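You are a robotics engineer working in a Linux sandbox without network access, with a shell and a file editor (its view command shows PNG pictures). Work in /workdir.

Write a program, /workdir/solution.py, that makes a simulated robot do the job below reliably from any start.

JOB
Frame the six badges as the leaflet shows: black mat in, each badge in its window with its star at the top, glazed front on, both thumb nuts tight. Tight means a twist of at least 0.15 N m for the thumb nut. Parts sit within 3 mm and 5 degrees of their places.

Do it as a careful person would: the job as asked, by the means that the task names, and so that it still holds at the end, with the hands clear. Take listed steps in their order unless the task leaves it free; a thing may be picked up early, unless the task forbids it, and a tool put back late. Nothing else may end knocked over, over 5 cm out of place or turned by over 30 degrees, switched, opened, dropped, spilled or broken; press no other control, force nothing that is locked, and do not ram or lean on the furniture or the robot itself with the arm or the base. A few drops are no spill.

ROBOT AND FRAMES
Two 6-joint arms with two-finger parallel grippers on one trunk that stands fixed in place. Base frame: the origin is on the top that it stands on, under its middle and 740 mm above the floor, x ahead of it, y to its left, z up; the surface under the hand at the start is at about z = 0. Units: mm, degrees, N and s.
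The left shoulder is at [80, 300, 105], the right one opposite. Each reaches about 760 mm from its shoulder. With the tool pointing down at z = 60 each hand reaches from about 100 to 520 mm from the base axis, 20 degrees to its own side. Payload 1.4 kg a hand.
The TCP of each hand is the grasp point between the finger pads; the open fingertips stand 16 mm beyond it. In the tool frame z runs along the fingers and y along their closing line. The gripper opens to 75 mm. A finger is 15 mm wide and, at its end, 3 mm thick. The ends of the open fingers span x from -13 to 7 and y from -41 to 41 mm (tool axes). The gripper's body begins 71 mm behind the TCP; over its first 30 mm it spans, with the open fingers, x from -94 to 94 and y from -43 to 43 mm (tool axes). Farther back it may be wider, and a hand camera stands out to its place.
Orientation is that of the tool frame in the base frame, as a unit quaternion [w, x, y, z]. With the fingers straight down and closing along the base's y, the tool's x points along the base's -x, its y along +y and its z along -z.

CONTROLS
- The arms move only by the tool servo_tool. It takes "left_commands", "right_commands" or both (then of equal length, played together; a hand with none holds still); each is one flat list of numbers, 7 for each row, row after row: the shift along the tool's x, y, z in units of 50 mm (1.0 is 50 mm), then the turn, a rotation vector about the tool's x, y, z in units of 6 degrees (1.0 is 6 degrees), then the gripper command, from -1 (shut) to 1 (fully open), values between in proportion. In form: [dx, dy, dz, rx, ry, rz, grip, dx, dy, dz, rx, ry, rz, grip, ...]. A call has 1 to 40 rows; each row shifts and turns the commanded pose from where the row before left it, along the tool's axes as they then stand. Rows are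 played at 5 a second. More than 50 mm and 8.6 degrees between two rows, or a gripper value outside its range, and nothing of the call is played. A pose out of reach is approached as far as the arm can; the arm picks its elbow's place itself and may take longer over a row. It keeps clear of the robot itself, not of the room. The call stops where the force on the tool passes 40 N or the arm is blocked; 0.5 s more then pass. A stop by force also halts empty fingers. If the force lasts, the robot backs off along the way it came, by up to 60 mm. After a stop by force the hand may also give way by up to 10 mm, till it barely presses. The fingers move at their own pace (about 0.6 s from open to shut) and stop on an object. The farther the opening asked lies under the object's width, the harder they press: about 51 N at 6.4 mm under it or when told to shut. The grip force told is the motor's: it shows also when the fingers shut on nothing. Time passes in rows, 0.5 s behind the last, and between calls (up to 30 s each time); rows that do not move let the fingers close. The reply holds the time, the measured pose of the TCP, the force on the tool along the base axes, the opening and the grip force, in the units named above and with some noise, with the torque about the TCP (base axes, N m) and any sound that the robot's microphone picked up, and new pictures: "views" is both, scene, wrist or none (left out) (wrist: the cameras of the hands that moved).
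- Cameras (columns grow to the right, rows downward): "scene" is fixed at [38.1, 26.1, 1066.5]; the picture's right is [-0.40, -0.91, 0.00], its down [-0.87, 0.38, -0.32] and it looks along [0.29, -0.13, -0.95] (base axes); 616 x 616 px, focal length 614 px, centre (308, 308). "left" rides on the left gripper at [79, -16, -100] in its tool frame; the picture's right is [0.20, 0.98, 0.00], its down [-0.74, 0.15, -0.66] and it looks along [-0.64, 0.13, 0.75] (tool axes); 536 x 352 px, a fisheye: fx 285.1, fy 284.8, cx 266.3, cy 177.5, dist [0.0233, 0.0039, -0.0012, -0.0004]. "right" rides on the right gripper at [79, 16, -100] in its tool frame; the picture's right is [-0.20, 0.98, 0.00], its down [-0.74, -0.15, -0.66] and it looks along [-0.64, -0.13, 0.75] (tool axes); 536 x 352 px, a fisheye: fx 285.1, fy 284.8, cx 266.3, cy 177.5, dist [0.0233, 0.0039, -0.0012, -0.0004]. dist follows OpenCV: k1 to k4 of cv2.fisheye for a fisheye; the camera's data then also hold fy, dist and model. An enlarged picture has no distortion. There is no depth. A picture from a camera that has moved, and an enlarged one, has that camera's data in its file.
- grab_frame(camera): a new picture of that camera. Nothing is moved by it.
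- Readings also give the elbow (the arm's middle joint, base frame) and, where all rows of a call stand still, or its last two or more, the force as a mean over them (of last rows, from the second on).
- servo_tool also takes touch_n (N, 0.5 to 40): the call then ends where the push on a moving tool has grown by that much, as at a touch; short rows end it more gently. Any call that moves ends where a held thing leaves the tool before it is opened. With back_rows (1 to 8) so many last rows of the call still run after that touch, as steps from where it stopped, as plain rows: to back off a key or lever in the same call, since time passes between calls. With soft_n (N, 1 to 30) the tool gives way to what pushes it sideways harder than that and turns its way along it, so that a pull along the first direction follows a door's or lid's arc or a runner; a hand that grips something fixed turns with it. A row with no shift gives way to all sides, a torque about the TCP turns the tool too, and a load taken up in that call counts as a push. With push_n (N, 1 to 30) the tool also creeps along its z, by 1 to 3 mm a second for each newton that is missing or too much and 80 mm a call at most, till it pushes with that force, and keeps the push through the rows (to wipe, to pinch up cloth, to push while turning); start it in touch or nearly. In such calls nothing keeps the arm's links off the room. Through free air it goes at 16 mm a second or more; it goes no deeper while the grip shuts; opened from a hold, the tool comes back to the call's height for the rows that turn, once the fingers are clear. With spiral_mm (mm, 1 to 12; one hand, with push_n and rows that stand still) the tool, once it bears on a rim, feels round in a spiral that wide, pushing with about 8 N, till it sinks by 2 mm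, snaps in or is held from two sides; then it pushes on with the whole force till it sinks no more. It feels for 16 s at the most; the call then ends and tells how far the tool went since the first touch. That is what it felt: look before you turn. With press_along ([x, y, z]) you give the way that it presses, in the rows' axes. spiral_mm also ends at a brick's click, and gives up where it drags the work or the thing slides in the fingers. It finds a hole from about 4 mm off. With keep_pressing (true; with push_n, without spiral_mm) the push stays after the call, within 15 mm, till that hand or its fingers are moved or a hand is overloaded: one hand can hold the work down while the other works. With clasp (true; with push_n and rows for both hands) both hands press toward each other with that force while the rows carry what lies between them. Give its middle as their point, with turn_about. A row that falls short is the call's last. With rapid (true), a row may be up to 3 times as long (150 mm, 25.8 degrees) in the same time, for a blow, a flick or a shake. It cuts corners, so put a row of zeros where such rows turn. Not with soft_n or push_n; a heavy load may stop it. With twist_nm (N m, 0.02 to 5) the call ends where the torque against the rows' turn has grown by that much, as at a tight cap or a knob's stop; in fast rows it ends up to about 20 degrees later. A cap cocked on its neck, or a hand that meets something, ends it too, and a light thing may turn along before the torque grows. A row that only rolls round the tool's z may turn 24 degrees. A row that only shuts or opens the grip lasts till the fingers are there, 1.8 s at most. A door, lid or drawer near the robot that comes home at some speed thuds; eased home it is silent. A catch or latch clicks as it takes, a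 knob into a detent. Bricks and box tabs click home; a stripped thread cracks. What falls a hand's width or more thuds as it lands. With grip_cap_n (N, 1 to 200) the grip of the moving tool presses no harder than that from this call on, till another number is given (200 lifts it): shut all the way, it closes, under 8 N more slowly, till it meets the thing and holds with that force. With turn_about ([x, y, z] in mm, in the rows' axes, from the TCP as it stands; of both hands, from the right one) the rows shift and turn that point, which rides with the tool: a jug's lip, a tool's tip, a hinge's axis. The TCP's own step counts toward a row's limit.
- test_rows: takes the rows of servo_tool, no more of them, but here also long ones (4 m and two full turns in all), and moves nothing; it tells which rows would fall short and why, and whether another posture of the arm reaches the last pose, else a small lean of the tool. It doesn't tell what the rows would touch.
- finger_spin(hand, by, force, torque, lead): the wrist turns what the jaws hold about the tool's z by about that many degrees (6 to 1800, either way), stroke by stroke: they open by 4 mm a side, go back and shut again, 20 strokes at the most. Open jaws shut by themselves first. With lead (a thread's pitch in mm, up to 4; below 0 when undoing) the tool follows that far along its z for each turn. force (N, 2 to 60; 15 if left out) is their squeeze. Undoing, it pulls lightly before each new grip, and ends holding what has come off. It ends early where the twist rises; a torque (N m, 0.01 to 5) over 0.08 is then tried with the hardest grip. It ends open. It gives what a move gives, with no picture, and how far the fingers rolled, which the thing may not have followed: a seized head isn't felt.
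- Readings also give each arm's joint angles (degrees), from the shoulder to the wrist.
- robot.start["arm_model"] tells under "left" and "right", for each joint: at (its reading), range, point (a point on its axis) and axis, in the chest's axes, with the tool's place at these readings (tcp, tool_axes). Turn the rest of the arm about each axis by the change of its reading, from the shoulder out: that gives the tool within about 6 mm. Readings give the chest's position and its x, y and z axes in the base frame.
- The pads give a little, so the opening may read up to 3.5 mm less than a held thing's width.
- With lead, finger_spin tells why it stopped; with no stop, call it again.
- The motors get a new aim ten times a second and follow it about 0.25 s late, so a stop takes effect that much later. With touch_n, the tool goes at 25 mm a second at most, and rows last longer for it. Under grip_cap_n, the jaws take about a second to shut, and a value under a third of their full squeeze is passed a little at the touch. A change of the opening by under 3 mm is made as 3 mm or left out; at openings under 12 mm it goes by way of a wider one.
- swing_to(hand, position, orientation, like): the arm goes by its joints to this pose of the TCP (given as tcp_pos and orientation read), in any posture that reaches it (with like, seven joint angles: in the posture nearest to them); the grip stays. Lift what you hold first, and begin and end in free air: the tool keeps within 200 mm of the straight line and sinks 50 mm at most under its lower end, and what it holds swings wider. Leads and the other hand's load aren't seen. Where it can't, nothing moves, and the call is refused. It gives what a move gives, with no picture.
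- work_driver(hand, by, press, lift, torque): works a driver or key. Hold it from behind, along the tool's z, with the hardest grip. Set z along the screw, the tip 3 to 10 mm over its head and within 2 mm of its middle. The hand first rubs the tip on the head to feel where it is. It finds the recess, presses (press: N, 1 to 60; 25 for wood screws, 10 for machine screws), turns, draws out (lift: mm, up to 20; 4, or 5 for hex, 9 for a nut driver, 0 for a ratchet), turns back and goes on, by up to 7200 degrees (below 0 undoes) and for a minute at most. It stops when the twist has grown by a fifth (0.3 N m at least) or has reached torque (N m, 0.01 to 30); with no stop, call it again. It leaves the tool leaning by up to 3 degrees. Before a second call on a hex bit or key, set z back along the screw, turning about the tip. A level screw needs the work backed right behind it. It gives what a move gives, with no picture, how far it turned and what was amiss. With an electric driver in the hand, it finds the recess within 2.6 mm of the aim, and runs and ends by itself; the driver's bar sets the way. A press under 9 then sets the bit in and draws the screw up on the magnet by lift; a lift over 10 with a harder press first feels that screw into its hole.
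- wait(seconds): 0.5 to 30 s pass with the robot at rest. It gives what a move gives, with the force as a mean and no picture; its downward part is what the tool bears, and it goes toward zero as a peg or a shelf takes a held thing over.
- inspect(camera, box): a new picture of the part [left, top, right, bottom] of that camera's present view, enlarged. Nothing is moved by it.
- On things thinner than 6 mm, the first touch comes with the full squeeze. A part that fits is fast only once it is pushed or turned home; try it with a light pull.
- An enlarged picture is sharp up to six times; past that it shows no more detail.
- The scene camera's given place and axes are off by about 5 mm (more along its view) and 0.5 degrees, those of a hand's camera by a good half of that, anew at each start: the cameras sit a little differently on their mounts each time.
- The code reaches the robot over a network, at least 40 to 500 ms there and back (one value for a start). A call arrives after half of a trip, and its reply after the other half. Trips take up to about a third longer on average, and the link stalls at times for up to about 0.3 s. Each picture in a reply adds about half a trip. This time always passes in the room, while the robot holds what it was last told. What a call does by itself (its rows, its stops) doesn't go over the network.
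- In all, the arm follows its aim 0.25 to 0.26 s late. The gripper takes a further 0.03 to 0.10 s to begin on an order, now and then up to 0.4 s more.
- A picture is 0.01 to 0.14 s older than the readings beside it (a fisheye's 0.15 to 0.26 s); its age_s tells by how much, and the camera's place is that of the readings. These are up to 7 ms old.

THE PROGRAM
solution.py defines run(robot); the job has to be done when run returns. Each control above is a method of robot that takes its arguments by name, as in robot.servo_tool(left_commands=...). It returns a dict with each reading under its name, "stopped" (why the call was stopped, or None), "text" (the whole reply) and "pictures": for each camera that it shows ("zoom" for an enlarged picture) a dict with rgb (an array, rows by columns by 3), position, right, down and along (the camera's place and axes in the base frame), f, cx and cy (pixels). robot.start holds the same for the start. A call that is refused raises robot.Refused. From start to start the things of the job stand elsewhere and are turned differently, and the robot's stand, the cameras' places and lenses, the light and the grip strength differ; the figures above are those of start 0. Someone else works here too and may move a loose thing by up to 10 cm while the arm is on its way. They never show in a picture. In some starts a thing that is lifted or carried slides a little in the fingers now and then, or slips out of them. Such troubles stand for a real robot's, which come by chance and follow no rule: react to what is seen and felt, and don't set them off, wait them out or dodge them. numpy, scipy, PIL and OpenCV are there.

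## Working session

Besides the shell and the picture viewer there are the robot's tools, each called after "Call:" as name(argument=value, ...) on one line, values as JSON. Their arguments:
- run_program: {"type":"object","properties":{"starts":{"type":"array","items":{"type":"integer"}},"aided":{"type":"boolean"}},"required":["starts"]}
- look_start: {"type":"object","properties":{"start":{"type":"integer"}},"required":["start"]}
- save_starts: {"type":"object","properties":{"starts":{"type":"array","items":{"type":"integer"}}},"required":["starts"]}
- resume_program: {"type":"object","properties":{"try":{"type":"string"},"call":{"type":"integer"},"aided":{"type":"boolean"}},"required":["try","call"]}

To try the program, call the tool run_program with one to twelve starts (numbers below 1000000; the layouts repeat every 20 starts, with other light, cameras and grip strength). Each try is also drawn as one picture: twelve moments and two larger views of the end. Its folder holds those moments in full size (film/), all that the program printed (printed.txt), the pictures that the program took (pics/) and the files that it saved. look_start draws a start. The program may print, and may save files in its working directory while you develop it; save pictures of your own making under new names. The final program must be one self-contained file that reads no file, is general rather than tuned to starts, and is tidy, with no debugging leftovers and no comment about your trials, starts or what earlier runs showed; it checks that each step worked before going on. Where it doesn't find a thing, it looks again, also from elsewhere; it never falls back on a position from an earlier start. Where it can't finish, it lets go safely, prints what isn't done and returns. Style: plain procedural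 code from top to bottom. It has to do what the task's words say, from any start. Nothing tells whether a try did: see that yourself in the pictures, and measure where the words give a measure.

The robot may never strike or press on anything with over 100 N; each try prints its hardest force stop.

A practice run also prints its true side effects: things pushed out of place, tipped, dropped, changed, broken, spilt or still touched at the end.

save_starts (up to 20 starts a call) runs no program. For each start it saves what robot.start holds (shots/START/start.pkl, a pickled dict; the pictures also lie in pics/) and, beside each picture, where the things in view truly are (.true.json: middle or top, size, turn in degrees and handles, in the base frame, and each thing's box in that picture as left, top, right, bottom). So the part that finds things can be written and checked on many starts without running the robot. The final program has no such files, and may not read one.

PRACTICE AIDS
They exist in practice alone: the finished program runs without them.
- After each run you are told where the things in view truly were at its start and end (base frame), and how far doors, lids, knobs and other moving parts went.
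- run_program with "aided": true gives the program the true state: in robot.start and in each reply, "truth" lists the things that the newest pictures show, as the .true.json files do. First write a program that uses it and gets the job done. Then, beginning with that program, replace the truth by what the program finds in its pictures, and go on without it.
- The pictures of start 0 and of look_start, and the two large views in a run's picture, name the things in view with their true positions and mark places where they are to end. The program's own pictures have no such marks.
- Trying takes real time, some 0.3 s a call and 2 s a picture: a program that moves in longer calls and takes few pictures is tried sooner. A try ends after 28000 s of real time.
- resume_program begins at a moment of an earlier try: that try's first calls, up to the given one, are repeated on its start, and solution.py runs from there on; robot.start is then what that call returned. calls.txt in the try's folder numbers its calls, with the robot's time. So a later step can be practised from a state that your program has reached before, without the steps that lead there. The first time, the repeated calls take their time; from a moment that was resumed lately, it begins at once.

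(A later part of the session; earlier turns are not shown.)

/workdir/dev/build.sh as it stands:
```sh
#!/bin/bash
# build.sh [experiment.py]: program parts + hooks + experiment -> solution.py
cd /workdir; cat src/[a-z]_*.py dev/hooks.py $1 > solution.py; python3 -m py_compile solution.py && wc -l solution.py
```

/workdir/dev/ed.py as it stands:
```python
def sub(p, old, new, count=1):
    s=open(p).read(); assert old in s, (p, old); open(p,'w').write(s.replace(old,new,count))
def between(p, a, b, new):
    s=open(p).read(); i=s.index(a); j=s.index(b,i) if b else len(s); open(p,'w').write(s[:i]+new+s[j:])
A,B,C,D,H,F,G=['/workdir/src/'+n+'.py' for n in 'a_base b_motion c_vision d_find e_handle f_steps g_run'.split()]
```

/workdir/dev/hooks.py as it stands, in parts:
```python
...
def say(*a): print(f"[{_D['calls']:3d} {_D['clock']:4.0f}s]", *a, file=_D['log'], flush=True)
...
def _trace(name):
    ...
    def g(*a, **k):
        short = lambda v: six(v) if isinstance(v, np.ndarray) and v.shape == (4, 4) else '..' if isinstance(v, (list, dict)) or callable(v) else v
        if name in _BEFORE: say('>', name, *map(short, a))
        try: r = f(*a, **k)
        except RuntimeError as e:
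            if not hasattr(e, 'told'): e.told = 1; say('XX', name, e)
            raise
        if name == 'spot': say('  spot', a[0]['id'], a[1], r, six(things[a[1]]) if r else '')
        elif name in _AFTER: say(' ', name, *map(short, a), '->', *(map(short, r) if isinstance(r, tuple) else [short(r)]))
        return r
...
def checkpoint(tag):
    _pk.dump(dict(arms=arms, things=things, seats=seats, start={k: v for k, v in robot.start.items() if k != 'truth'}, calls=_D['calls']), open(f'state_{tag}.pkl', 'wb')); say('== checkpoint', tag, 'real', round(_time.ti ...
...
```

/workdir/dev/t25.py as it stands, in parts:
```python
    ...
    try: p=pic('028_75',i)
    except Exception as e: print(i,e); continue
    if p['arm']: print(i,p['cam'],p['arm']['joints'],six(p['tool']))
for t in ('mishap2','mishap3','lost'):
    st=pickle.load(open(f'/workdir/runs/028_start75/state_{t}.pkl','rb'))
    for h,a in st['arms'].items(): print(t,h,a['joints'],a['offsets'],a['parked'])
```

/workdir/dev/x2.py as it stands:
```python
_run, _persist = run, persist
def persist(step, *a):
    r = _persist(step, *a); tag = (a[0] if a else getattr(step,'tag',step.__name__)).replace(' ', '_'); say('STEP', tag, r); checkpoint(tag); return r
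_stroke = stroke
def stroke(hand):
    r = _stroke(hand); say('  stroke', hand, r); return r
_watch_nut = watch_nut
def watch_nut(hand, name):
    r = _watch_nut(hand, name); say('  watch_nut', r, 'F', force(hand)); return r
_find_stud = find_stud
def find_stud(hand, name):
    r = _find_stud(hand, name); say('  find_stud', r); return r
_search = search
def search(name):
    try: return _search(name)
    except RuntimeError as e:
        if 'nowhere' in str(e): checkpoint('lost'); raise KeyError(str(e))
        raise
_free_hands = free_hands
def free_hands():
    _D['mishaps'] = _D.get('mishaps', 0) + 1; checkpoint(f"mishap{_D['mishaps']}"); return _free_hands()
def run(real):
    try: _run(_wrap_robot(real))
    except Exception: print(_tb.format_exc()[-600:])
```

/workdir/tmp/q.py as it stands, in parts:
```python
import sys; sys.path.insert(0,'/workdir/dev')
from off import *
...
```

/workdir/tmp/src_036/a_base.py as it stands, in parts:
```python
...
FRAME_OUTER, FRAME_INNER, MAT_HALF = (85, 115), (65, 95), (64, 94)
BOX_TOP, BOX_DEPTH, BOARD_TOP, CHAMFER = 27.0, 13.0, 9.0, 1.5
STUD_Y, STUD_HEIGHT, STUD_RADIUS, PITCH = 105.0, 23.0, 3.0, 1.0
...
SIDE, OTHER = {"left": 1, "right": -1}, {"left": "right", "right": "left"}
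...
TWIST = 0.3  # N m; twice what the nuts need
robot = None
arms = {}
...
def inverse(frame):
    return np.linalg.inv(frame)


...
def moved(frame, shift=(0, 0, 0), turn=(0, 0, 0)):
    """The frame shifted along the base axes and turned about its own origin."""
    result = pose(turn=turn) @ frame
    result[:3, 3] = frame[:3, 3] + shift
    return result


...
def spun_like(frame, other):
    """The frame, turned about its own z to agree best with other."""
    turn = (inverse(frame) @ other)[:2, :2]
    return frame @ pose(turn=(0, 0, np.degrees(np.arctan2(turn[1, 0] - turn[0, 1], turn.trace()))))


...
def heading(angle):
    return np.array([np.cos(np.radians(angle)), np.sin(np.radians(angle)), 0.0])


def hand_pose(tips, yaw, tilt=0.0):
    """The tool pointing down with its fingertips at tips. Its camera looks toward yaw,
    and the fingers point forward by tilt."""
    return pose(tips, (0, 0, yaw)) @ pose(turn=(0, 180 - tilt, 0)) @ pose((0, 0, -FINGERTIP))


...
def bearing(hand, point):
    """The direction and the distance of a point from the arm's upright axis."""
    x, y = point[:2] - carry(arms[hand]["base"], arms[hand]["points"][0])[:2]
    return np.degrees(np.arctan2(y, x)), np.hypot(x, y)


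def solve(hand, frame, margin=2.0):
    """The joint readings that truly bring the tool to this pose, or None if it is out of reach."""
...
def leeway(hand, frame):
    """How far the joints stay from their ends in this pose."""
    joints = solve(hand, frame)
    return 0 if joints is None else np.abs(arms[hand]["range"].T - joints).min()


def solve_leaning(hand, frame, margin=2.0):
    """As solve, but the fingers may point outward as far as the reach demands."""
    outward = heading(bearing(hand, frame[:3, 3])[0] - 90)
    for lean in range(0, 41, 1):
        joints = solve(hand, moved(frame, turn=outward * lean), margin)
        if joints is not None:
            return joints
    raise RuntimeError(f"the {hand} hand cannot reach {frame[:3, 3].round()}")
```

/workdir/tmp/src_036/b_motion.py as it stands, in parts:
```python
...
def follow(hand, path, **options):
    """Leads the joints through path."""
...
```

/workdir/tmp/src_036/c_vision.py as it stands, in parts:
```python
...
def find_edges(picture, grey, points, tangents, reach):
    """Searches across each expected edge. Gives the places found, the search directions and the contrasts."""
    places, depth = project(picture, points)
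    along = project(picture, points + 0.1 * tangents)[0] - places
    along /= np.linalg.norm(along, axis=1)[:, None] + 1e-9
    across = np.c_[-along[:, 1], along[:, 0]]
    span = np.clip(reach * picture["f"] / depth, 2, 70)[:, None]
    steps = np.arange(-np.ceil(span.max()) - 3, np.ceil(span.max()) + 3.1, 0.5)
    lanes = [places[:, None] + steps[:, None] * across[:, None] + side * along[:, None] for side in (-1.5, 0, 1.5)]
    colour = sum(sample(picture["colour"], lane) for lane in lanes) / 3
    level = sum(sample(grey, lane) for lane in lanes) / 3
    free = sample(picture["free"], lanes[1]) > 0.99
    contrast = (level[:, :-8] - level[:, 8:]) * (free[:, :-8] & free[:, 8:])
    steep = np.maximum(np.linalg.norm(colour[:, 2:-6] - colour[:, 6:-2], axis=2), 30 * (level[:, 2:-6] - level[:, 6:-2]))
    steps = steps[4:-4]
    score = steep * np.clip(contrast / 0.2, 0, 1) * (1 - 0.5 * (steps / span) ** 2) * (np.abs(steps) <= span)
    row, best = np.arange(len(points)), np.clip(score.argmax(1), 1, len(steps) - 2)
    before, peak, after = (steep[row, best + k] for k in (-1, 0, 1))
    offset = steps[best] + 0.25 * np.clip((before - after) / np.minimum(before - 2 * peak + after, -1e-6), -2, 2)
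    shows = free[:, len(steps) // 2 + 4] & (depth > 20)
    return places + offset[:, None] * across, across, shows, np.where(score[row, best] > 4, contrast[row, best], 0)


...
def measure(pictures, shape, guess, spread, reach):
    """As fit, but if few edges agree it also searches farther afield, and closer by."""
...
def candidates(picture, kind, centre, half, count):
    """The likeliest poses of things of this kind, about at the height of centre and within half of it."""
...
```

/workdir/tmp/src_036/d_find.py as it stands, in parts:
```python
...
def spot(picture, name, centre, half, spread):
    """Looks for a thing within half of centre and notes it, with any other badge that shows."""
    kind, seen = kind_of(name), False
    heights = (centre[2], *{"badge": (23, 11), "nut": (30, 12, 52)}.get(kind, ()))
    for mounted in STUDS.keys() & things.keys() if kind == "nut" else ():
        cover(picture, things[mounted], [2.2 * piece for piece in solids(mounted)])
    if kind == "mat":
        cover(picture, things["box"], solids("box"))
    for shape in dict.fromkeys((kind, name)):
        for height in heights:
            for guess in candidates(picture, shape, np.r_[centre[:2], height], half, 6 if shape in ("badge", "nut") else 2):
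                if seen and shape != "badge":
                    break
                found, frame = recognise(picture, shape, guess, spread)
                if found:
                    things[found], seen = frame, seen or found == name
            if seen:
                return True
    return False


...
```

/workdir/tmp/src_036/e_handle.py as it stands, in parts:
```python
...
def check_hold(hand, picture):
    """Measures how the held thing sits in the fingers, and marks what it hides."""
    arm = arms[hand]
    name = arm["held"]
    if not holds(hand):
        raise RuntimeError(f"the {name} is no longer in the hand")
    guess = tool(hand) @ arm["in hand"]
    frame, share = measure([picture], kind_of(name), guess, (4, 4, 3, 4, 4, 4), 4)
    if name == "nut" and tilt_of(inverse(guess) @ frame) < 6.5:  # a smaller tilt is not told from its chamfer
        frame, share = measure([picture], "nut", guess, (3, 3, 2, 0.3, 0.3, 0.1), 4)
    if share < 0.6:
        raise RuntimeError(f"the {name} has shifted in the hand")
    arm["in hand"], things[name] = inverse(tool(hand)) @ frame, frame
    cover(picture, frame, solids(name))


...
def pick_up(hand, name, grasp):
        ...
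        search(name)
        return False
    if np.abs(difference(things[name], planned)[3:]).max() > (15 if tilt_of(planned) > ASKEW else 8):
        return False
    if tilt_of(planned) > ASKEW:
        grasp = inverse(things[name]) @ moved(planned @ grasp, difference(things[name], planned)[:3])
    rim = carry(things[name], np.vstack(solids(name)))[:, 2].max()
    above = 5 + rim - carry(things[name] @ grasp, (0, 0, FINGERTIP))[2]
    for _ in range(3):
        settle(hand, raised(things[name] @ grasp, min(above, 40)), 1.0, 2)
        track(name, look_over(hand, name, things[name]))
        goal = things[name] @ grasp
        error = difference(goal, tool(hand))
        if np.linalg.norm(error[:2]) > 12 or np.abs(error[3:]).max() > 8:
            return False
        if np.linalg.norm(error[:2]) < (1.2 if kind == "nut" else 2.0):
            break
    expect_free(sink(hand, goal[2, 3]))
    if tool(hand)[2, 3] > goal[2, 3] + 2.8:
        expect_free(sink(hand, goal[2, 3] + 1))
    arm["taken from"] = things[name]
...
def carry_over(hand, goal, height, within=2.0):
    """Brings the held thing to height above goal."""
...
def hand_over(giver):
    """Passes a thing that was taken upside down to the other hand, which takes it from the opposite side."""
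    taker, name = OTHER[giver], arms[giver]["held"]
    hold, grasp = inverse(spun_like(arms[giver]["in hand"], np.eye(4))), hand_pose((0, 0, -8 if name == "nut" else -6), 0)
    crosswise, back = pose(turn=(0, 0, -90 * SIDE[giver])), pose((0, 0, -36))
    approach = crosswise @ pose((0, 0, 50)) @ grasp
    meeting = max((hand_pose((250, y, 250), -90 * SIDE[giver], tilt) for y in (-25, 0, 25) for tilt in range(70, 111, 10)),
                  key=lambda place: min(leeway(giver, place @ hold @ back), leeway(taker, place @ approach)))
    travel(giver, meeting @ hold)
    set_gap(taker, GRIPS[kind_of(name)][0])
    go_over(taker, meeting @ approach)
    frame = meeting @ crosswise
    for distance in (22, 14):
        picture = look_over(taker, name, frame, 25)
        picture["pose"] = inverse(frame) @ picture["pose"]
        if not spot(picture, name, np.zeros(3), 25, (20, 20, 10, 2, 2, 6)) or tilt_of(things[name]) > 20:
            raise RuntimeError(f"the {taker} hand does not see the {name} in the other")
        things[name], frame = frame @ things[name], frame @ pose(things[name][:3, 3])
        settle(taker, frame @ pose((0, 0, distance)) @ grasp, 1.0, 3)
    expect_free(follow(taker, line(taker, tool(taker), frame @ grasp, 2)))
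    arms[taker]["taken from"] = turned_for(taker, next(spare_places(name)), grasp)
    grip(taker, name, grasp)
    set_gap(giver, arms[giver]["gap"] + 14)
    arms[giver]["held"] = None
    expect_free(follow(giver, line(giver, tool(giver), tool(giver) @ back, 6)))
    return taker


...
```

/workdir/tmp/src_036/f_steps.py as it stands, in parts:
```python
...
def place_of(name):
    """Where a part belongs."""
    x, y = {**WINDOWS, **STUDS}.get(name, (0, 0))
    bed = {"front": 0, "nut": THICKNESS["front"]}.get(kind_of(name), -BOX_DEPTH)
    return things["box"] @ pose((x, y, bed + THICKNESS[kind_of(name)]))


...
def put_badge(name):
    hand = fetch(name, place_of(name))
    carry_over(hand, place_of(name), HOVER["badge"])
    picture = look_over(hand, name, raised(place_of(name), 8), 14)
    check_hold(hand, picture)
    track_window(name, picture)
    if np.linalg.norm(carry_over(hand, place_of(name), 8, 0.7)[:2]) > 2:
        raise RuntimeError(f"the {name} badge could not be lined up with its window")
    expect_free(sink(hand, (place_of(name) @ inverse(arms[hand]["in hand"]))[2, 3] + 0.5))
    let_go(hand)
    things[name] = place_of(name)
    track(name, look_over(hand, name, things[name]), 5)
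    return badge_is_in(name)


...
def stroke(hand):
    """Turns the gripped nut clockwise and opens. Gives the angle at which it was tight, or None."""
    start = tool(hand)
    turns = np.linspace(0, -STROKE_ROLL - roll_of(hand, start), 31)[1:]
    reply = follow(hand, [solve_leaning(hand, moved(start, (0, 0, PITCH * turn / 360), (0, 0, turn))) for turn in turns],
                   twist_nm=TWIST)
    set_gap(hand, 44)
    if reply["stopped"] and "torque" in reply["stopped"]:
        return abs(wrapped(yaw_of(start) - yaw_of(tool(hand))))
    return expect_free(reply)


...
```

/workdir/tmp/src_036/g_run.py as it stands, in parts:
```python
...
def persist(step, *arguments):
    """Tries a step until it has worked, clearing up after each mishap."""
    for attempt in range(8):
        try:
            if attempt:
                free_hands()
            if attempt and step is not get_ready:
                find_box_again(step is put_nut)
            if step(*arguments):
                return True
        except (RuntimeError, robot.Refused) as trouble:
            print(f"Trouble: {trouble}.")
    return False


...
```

View /workdir/tmp/a.png

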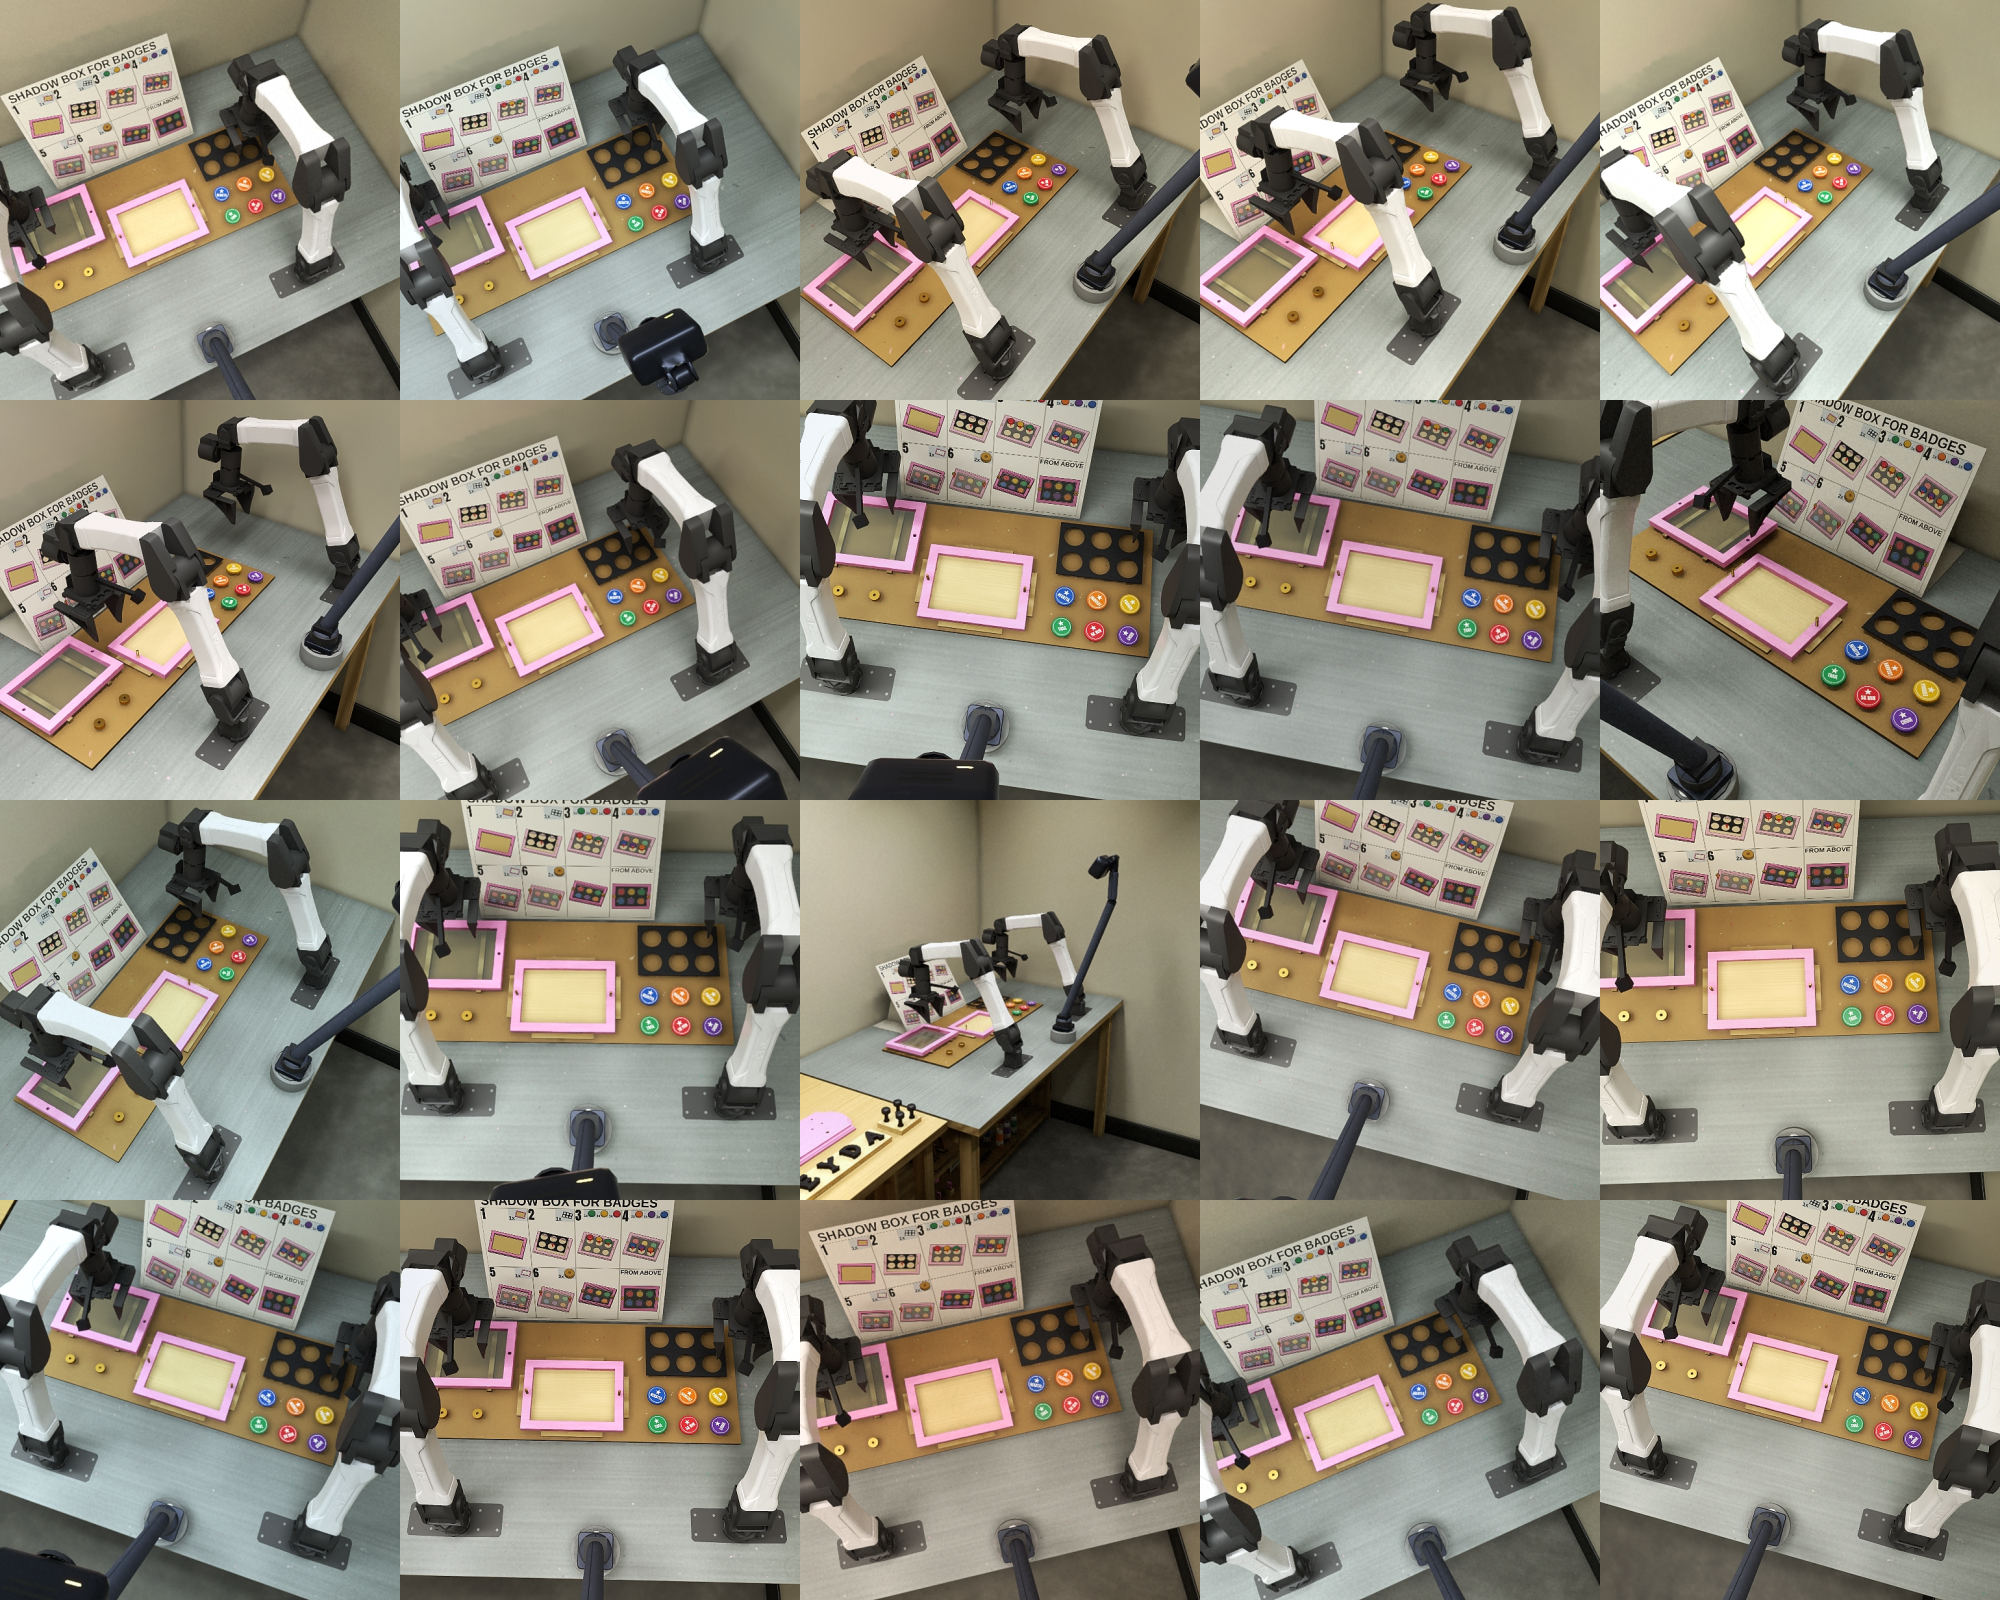

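```bash
cd /workdir/dev; cat > /tmp/e.py <<'EOF'
import sys; sys.path.insert(0,'/workdir/dev')
from ed import *
sub(H,'''        frame, share = measure([picture], "nut", guess, (3, 3, 2, 0.3, 0.3, 0.1), 4)
''','''        guess[:3, 3] = frame[:3, 3]
        frame, share = measure([picture], "nut", guess, (3, 3, 2, 0.3, 0.3, 0.1), 4)
''')
sub(F,'''    if np.linalg.norm(carry_over(hand, place_of(name), 8, 0.7)[:2]) > 2:
''','''    if all(np.linalg.norm(carry_over(hand, place_of(name), 8, 0.7)[:2]) > 1.5 + 0.25 * round_ for round_ in range(3)):
''')
EOF
grep -h -E "settle .* 0.7 6 22" ../runs/03[56]_start*/log.txt | sed 's/.*-> \[//; s/\]//' | python3 -c "
import sys,numpy as np
A=np.array([[float(x) for x in l.split()] for l in sys.stdin]); d=np.hypot(A[:,0],A[:,1]); print(len(d),np.percentile(d,[50,75,90,95,98,100]).round(2),(d>1.5).sum(),(d>1).sum())"
grep -h -E "settle .* 0.4 6 12" ../runs/03[56]_start*/log.txt | sed 's/.*-> \[//; s/\]//' | python3 -c "
import sys,numpy as np
A=np.array([[float(x) for x in l.split()] for l in sys.stdin]); d=np.hypot(A[:,0],A[:,1]); print(len(d),np.percentile(d,[50,75,90,95,98,100]).round(2),(d>1.5).sum(),(d>1).sum())"
for r in ../runs/03[56]_start*; do echo $(basename $r) $(grep -E "misplacement (red|green|yellow|blue|orange|purple)" $r/log.txt | tail -6 | sed 's/.*-> \[//; s/\]//' | awk '{printf "(%.1f %.1f) ", sqrt($1*$1+$2*$2), $6}'); done
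```

```text
152 [0.45 0.6  0.69 0.99 1.49 2.03] 3 8
90 [0.34 0.4  0.89 1.18 1.44 1.91] 2 8
035_start100 (0.7 0.1) (0.8 0.1) (1.4 0.3) (1.6 0.1) (2.4 1.1) (3.0 -0.0)
035_start103
035_start105 (1.8 1.5) (0.9 0.4) (0.8 0.2) (2.0 -0.4) (0.4 0.2) (1.2 0.9)
035_start108 (0.5 2.2) (0.8 -0.2) (0.8 0.4) (0.8 -0.3) (0.3 -0.4) (0.7 -0.1)
035_start110 (0.5 -0.2) (0.8 -0.1) (0.8 0.5) (0.2 -0.1) (0.5 -0.9) (1.0 0.1)
035_start112 (0.7 -0.1) (0.1 -2.2) (0.6 0.3) (0.3 -0.3) (1.0 0.2) (0.7 0.1)
035_start114 (1.3 -0.6) (1.4 0.1) (1.9 0.2) (1.8 0.6) (1.7 -0.1) (1.5 -1.0)
035_start115 (0.5 0.6) (0.7 -0.3) (0.5 -0.2) (1.0 -2.0) (0.6 -0.1) (0.6 0.7)
035_start116 (0.6 -0.4) (0.9 -0.0) (0.8 -0.0) (0.6 0.1) (0.2 -0.1) (0.2 1.9)
035_start117 (1.5 0.1) (1.1 0.4) (1.2 0.5) (1.2 0.0) (1.7 1.8) (2.4 -0.1)
035_start118 (2.1 -0.7) (1.1 0.8) (0.4 1.5) (1.8 0.9) (0.3 0.9) (0.8 0.9)
035_start119 (0.9 2.4) (0.5 -1.6) (2.1 0.1) (2.5 0.1) (0.8 0.5) (0.8 0.1)
036_start121 (0.5 -0.3) (0.9 0.2) (0.7 -0.2) (0.9 -0.5) (1.2 -0.7) (1.1 -0.4)
036_start122 (1.0 -1.0) (0.8 -0.8) (1.9 -0.4) (0.8 0.8) (0.4 0.7) (1.6 -0.2)
036_start123 (1.3 1.3) (1.4 -0.1) (0.1 0.7) (0.4 2.7) (1.4 0.6) (0.5 -0.3)
036_start124 (0.5 1.7) (0.9 0.3) (0.7 0.3) (0.9 -0.0) (1.0 0.2) (1.2 2.0)
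036_start125 (0.7 0.4) (0.2 0.4) (0.4 2.7) (0.9 0.3) (1.1 0.4) (1.0 0.0)
036_start126 (1.2 0.8) (0.6 0.0) (0.7 0.8) (1.4 0.2) (1.6 0.3) (0.9 0.7)
036_start127 (1.0 -0.0) (0.8 -0.1) (0.8 0.1) (0.7 -0.0) (0.4 0.1) (0.7 0.0)
036_start129 (1.3 1.0) (0.9 0.7) (1.5 0.7) (1.5 -0.2) (0.4 0.4) (0.2 0.2)
036_start131 (1.4 0.4) (0.5 -2.6) (0.2 -0.0) (1.0 -0.5) (0.4 -0.1) (1.1 0.0)
036_start132 (1.7 1.1) (1.0 1.3) (2.0 2.0) (1.3 0.1) (1.5 0.3) (1.5 0.2)
036_start133 (0.5 0.9) (1.1 2.2) (0.9 1.7) (0.7 2.2) (0.2 -0.1) (1.1 0.1)
036_start138 (1.2 0.4) (0.9 -0.1) (0.6 0.4) (0.5 0.1) (1.2 -0.0) (0.5 -0.2)
```

```bash
cd /workdir/dev; cat > /tmp/e.py <<'EOF'
import sys; sys.path.insert(0,'/workdir/dev')
from ed import *
sub(H,'''        frame, share = measure([picture], "nut", guess, (3, 3, 2, 0.3, 0.3, 0.1), 4)
''','''        guess[:3, 3] = frame[:3, 3]
        frame, share = measure([picture], "nut", guess, (3, 3, 2, 0.3, 0.3, 0.1), 4)
''')
sub(F,'''    if np.linalg.norm(carry_over(hand, place_of(name), 8, 0.7)[:2]) > 2:
''','''    for _ in range(3):
        if np.linalg.norm(carry_over(hand, place_of(name), 8, 0.7)[:2]) < 1.7:
            break
    else:
''')
sub(G,'except (RuntimeError, robot.Refused) as trouble','except Exception as trouble',2)
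sub('/workdir/dev/x2.py',"""        if 'nowhere' in str(e): checkpoint('lost'); raise KeyError(str(e))
""","""        if 'nowhere' in str(e): checkpoint('lost')
""")
sub('/workdir/dev/hooks.py',"""            raise
        if name == 'spot'""","""            raise
        except Exception as e:
            if not hasattr(e, 'told'): e.told = 1; say('XXX', name, _tb.format_exc()[-900:])
            raise
        if name == 'spot'""")
EOF
python3 /tmp/e.py; cd ..; diff -r src tmp/src_036; awk 'length>120 {print FILENAME": "FNR": "length}' src/*.py
cat > dev/lint.py <<'EOF'
import ast,sys,re,builtins
src=open(sys.argv[1]).read(); t=ast.parse(src)
top={}
for n in t.body:
    if isinstance(n,ast.FunctionDef): top[n.name]=n
    elif isinstance(n,ast.Assign):
        for x in ast.walk(n):
            if isinstance(x,ast.Name) and isinstance(x.ctx,ast.Store): top[x.id]=n
    elif isinstance(n,(ast.Import,ast.ImportFrom)):
        for a in n.names: top[a.asname or a.name]=n
loads=[x.id for x in ast.walk(t) if isinstance(x,ast.Name) and isinstance(x.ctx,ast.Load)]
print('unused top:',[k for k in top if k not in loads])
for f in ast.walk(t):
    if isinstance(f,ast.FunctionDef):
        st={x.id for x in ast.walk(f) if isinstance(x,ast.Name) and isinstance(x.ctx,ast.Store)}|{a.arg for g in ast.walk(f) if isinstance(g,(ast.FunctionDef,ast.Lambda)) for a in g.args.args+([g.args.vararg] if g.args.vararg else [])+([g.args.kwarg] if g.args.kwarg else [])}|{h.name for h in ast.walk(f) if isinstance(h,ast.ExceptHandler)}|{g.name for g in ast.walk(f) if isinstance(g,ast.FunctionDef) and g is not f}
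        ld={x.id for x in ast.walk(f) if isinstance(x,ast.Name) and isinstance(x.ctx,ast.Load)}
        u=[s for s in st-ld if s not in('_','robot')]; und=[s for s in ld-st if s not in top and not hasattr(builtins,s)]; sh=[s for s in st if s in top and s!='robot']
        if u or und or sh: print(f.name,'unused',u,'undefined',und,'shadows',sh)
EOF
cat src/[a-z]_*.py > /tmp/final.py; python3 dev/lint.py /tmp/final.py; grep -o '"[a-z ]*":' src/a_base.py | sort -u | tr -d ':' | while read k; do echo "$k $(grep -c -F "[$k]" /tmp/final.py)"; done | tr '\n' ';'
```

```text
diff -r src/e_handle.py tmp/src_036/e_handle.py
132d131
<         guess[:3, 3] = frame[:3, 3]
diff -r src/f_steps.py tmp/src_036/f_steps.py
56,59c56
<     for _ in range(3):
<         if np.linalg.norm(carry_over(hand, place_of(name), 8, 0.7)[:2]) < 1.7:
<             break
<     else:
---
>     if np.linalg.norm(carry_over(hand, place_of(name), 8, 0.7)[:2]) > 2:
diff -r src/g_run.py tmp/src_036/g_run.py
36c36
<         except Exception as trouble:
---
>         except (RuntimeError, robot.Refused) as trouble:
47c47
<         except Exception as trouble:
---
>         except (RuntimeError, robot.Refused) as trouble:
src/c_vision.py: 224: 121
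src/d_find.py: 137: 124
src/e_handle.py: 248: 122
src/e_handle.py: 251: 123
src/f_steps.py: 155: 121
unused top: ['BOARD_TOP', 'run']
solve_leaning unused [] undefined [] shadows ['outward']
misfits unused [] undefined ['views', 'hand', 'usual', 'arm', 'tips'] shadows []
"at" 2;"axes" 3;"badge" 3;"base" 4;"blue" 0;"box" 23;"friction" 2;"front" 4;"gap" 10;"green" 0;"grip" 3;"held" 14;"in hand" 18;"joints" 9;"left nut" 0;"left" 0;"mat" 4;"mount" 7;"nut" 5;"offsets" 4;"orange" 0;"parked" 5;"points" 3;"purple" 0;"range" 3;"red" 0;"rest" 1;"right nut" 0;"right" 1;"slack" 3;"spread" 3;"stated mount" 1;"taken from" 4;"yellow" 0;
```

```bash
cd /workdir/dev; cat > /tmp/e.py <<'EOF'
import sys; sys.path.insert(0,'/workdir/dev')
from ed import *
sub(A,'BOX_TOP, BOX_DEPTH, BOARD_TOP, CHAMFER = 27.0, 13.0, 9.0, 1.5','BOX_TOP, BOX_DEPTH, CHAMFER = 27.0, 13.0, 1.5')
sub(A,'''    outward = heading(bearing(hand, frame[:3, 3])[0] - 90)
    for lean in range(0, 41, 1):
        joints = solve(hand, moved(frame, turn=outward * lean), margin)''','''    axis = heading(bearing(hand, frame[:3, 3])[0] - 90)
    for lean in range(41):
        joints = solve(hand, moved(frame, turn=axis * lean), margin)''')
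sub(C,'''    steep = np.maximum(np.linalg.norm(colour[:, 2:-6] - colour[:, 6:-2], axis=2), 30 * (level[:, 2:-6] - level[:, 6:-2]))
''','''    steep = np.maximum(np.linalg.norm(colour[:, 2:-6] - colour[:, 6:-2], axis=2),
                       30 * (level[:, 2:-6] - level[:, 6:-2]))
''')
sub(D,'''    for shape in dict.fromkeys((kind, name)):
        for height in heights:
            for guess in candidates(picture, shape, np.r_[centre[:2], height], half, 6 if shape in ("badge", "nut") else 2):
''','''    for shape in dict.fromkeys((kind, name)):
        count = 6 if shape in ("badge", "nut") else 2
        for height in heights:
            for guess in candidates(picture, shape, np.r_[centre[:2], height], half, count):
''')
sub(H,'''    hold, grasp = inverse(spun_like(arms[giver]["in hand"], np.eye(4))), hand_pose((0, 0, -8 if name == "nut" else -6), 0)
''','''    hold = inverse(spun_like(arms[giver]["in hand"], np.eye(4)))
    grasp = hand_pose((0, 0, -8 if name == "nut" else -6), 0)
''')
sub(H,'''    meeting = max((hand_pose((250, y, 250), -90 * SIDE[giver], tilt) for y in (-25, 0, 25) for tilt in range(70, 111, 10)),
                  key=lambda place: min(leeway(giver, place @ hold @ back), leeway(taker, place @ approach)))
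''','''    places = [hand_pose((250, y, 250), -90 * SIDE[giver], tilt) for y in (-25, 0, 25) for tilt in range(70, 111, 10)]
    meeting = max(places, key=lambda place: min(leeway(giver, place @ hold @ back), leeway(taker, place @ approach)))
''')
sub(F,'''    reply = follow(hand, [solve_leaning(hand, moved(start, (0, 0, PITCH * turn / 360), (0, 0, turn))) for turn in turns],
                   twist_nm=TWIST)
''','''    path = [solve_leaning(hand, moved(start, (0, 0, PITCH * turn / 360), (0, 0, turn))) for turn in turns]
    reply = follow(hand, path, twist_nm=TWIST)
''')
EOF
python3 /tmp/e.py; cd ..; awk 'length>120 {print FILENAME": "FNR": "length}' src/*.py; cat src/[a-z]_*.py > /tmp/final.py; python3 dev/lint.py /tmp/final.py; grep -n BOARD_TOP dev/*.py | head -3; dev/build.sh dev/x2.py; rm -rf tmp/src_037; cp -r src tmp/src_037
```

```text
unused top: ['run']
misfits unused [] undefined ['views', 'arm', 'tips', 'usual', 'hand'] shadows []
1717 solution.py
```

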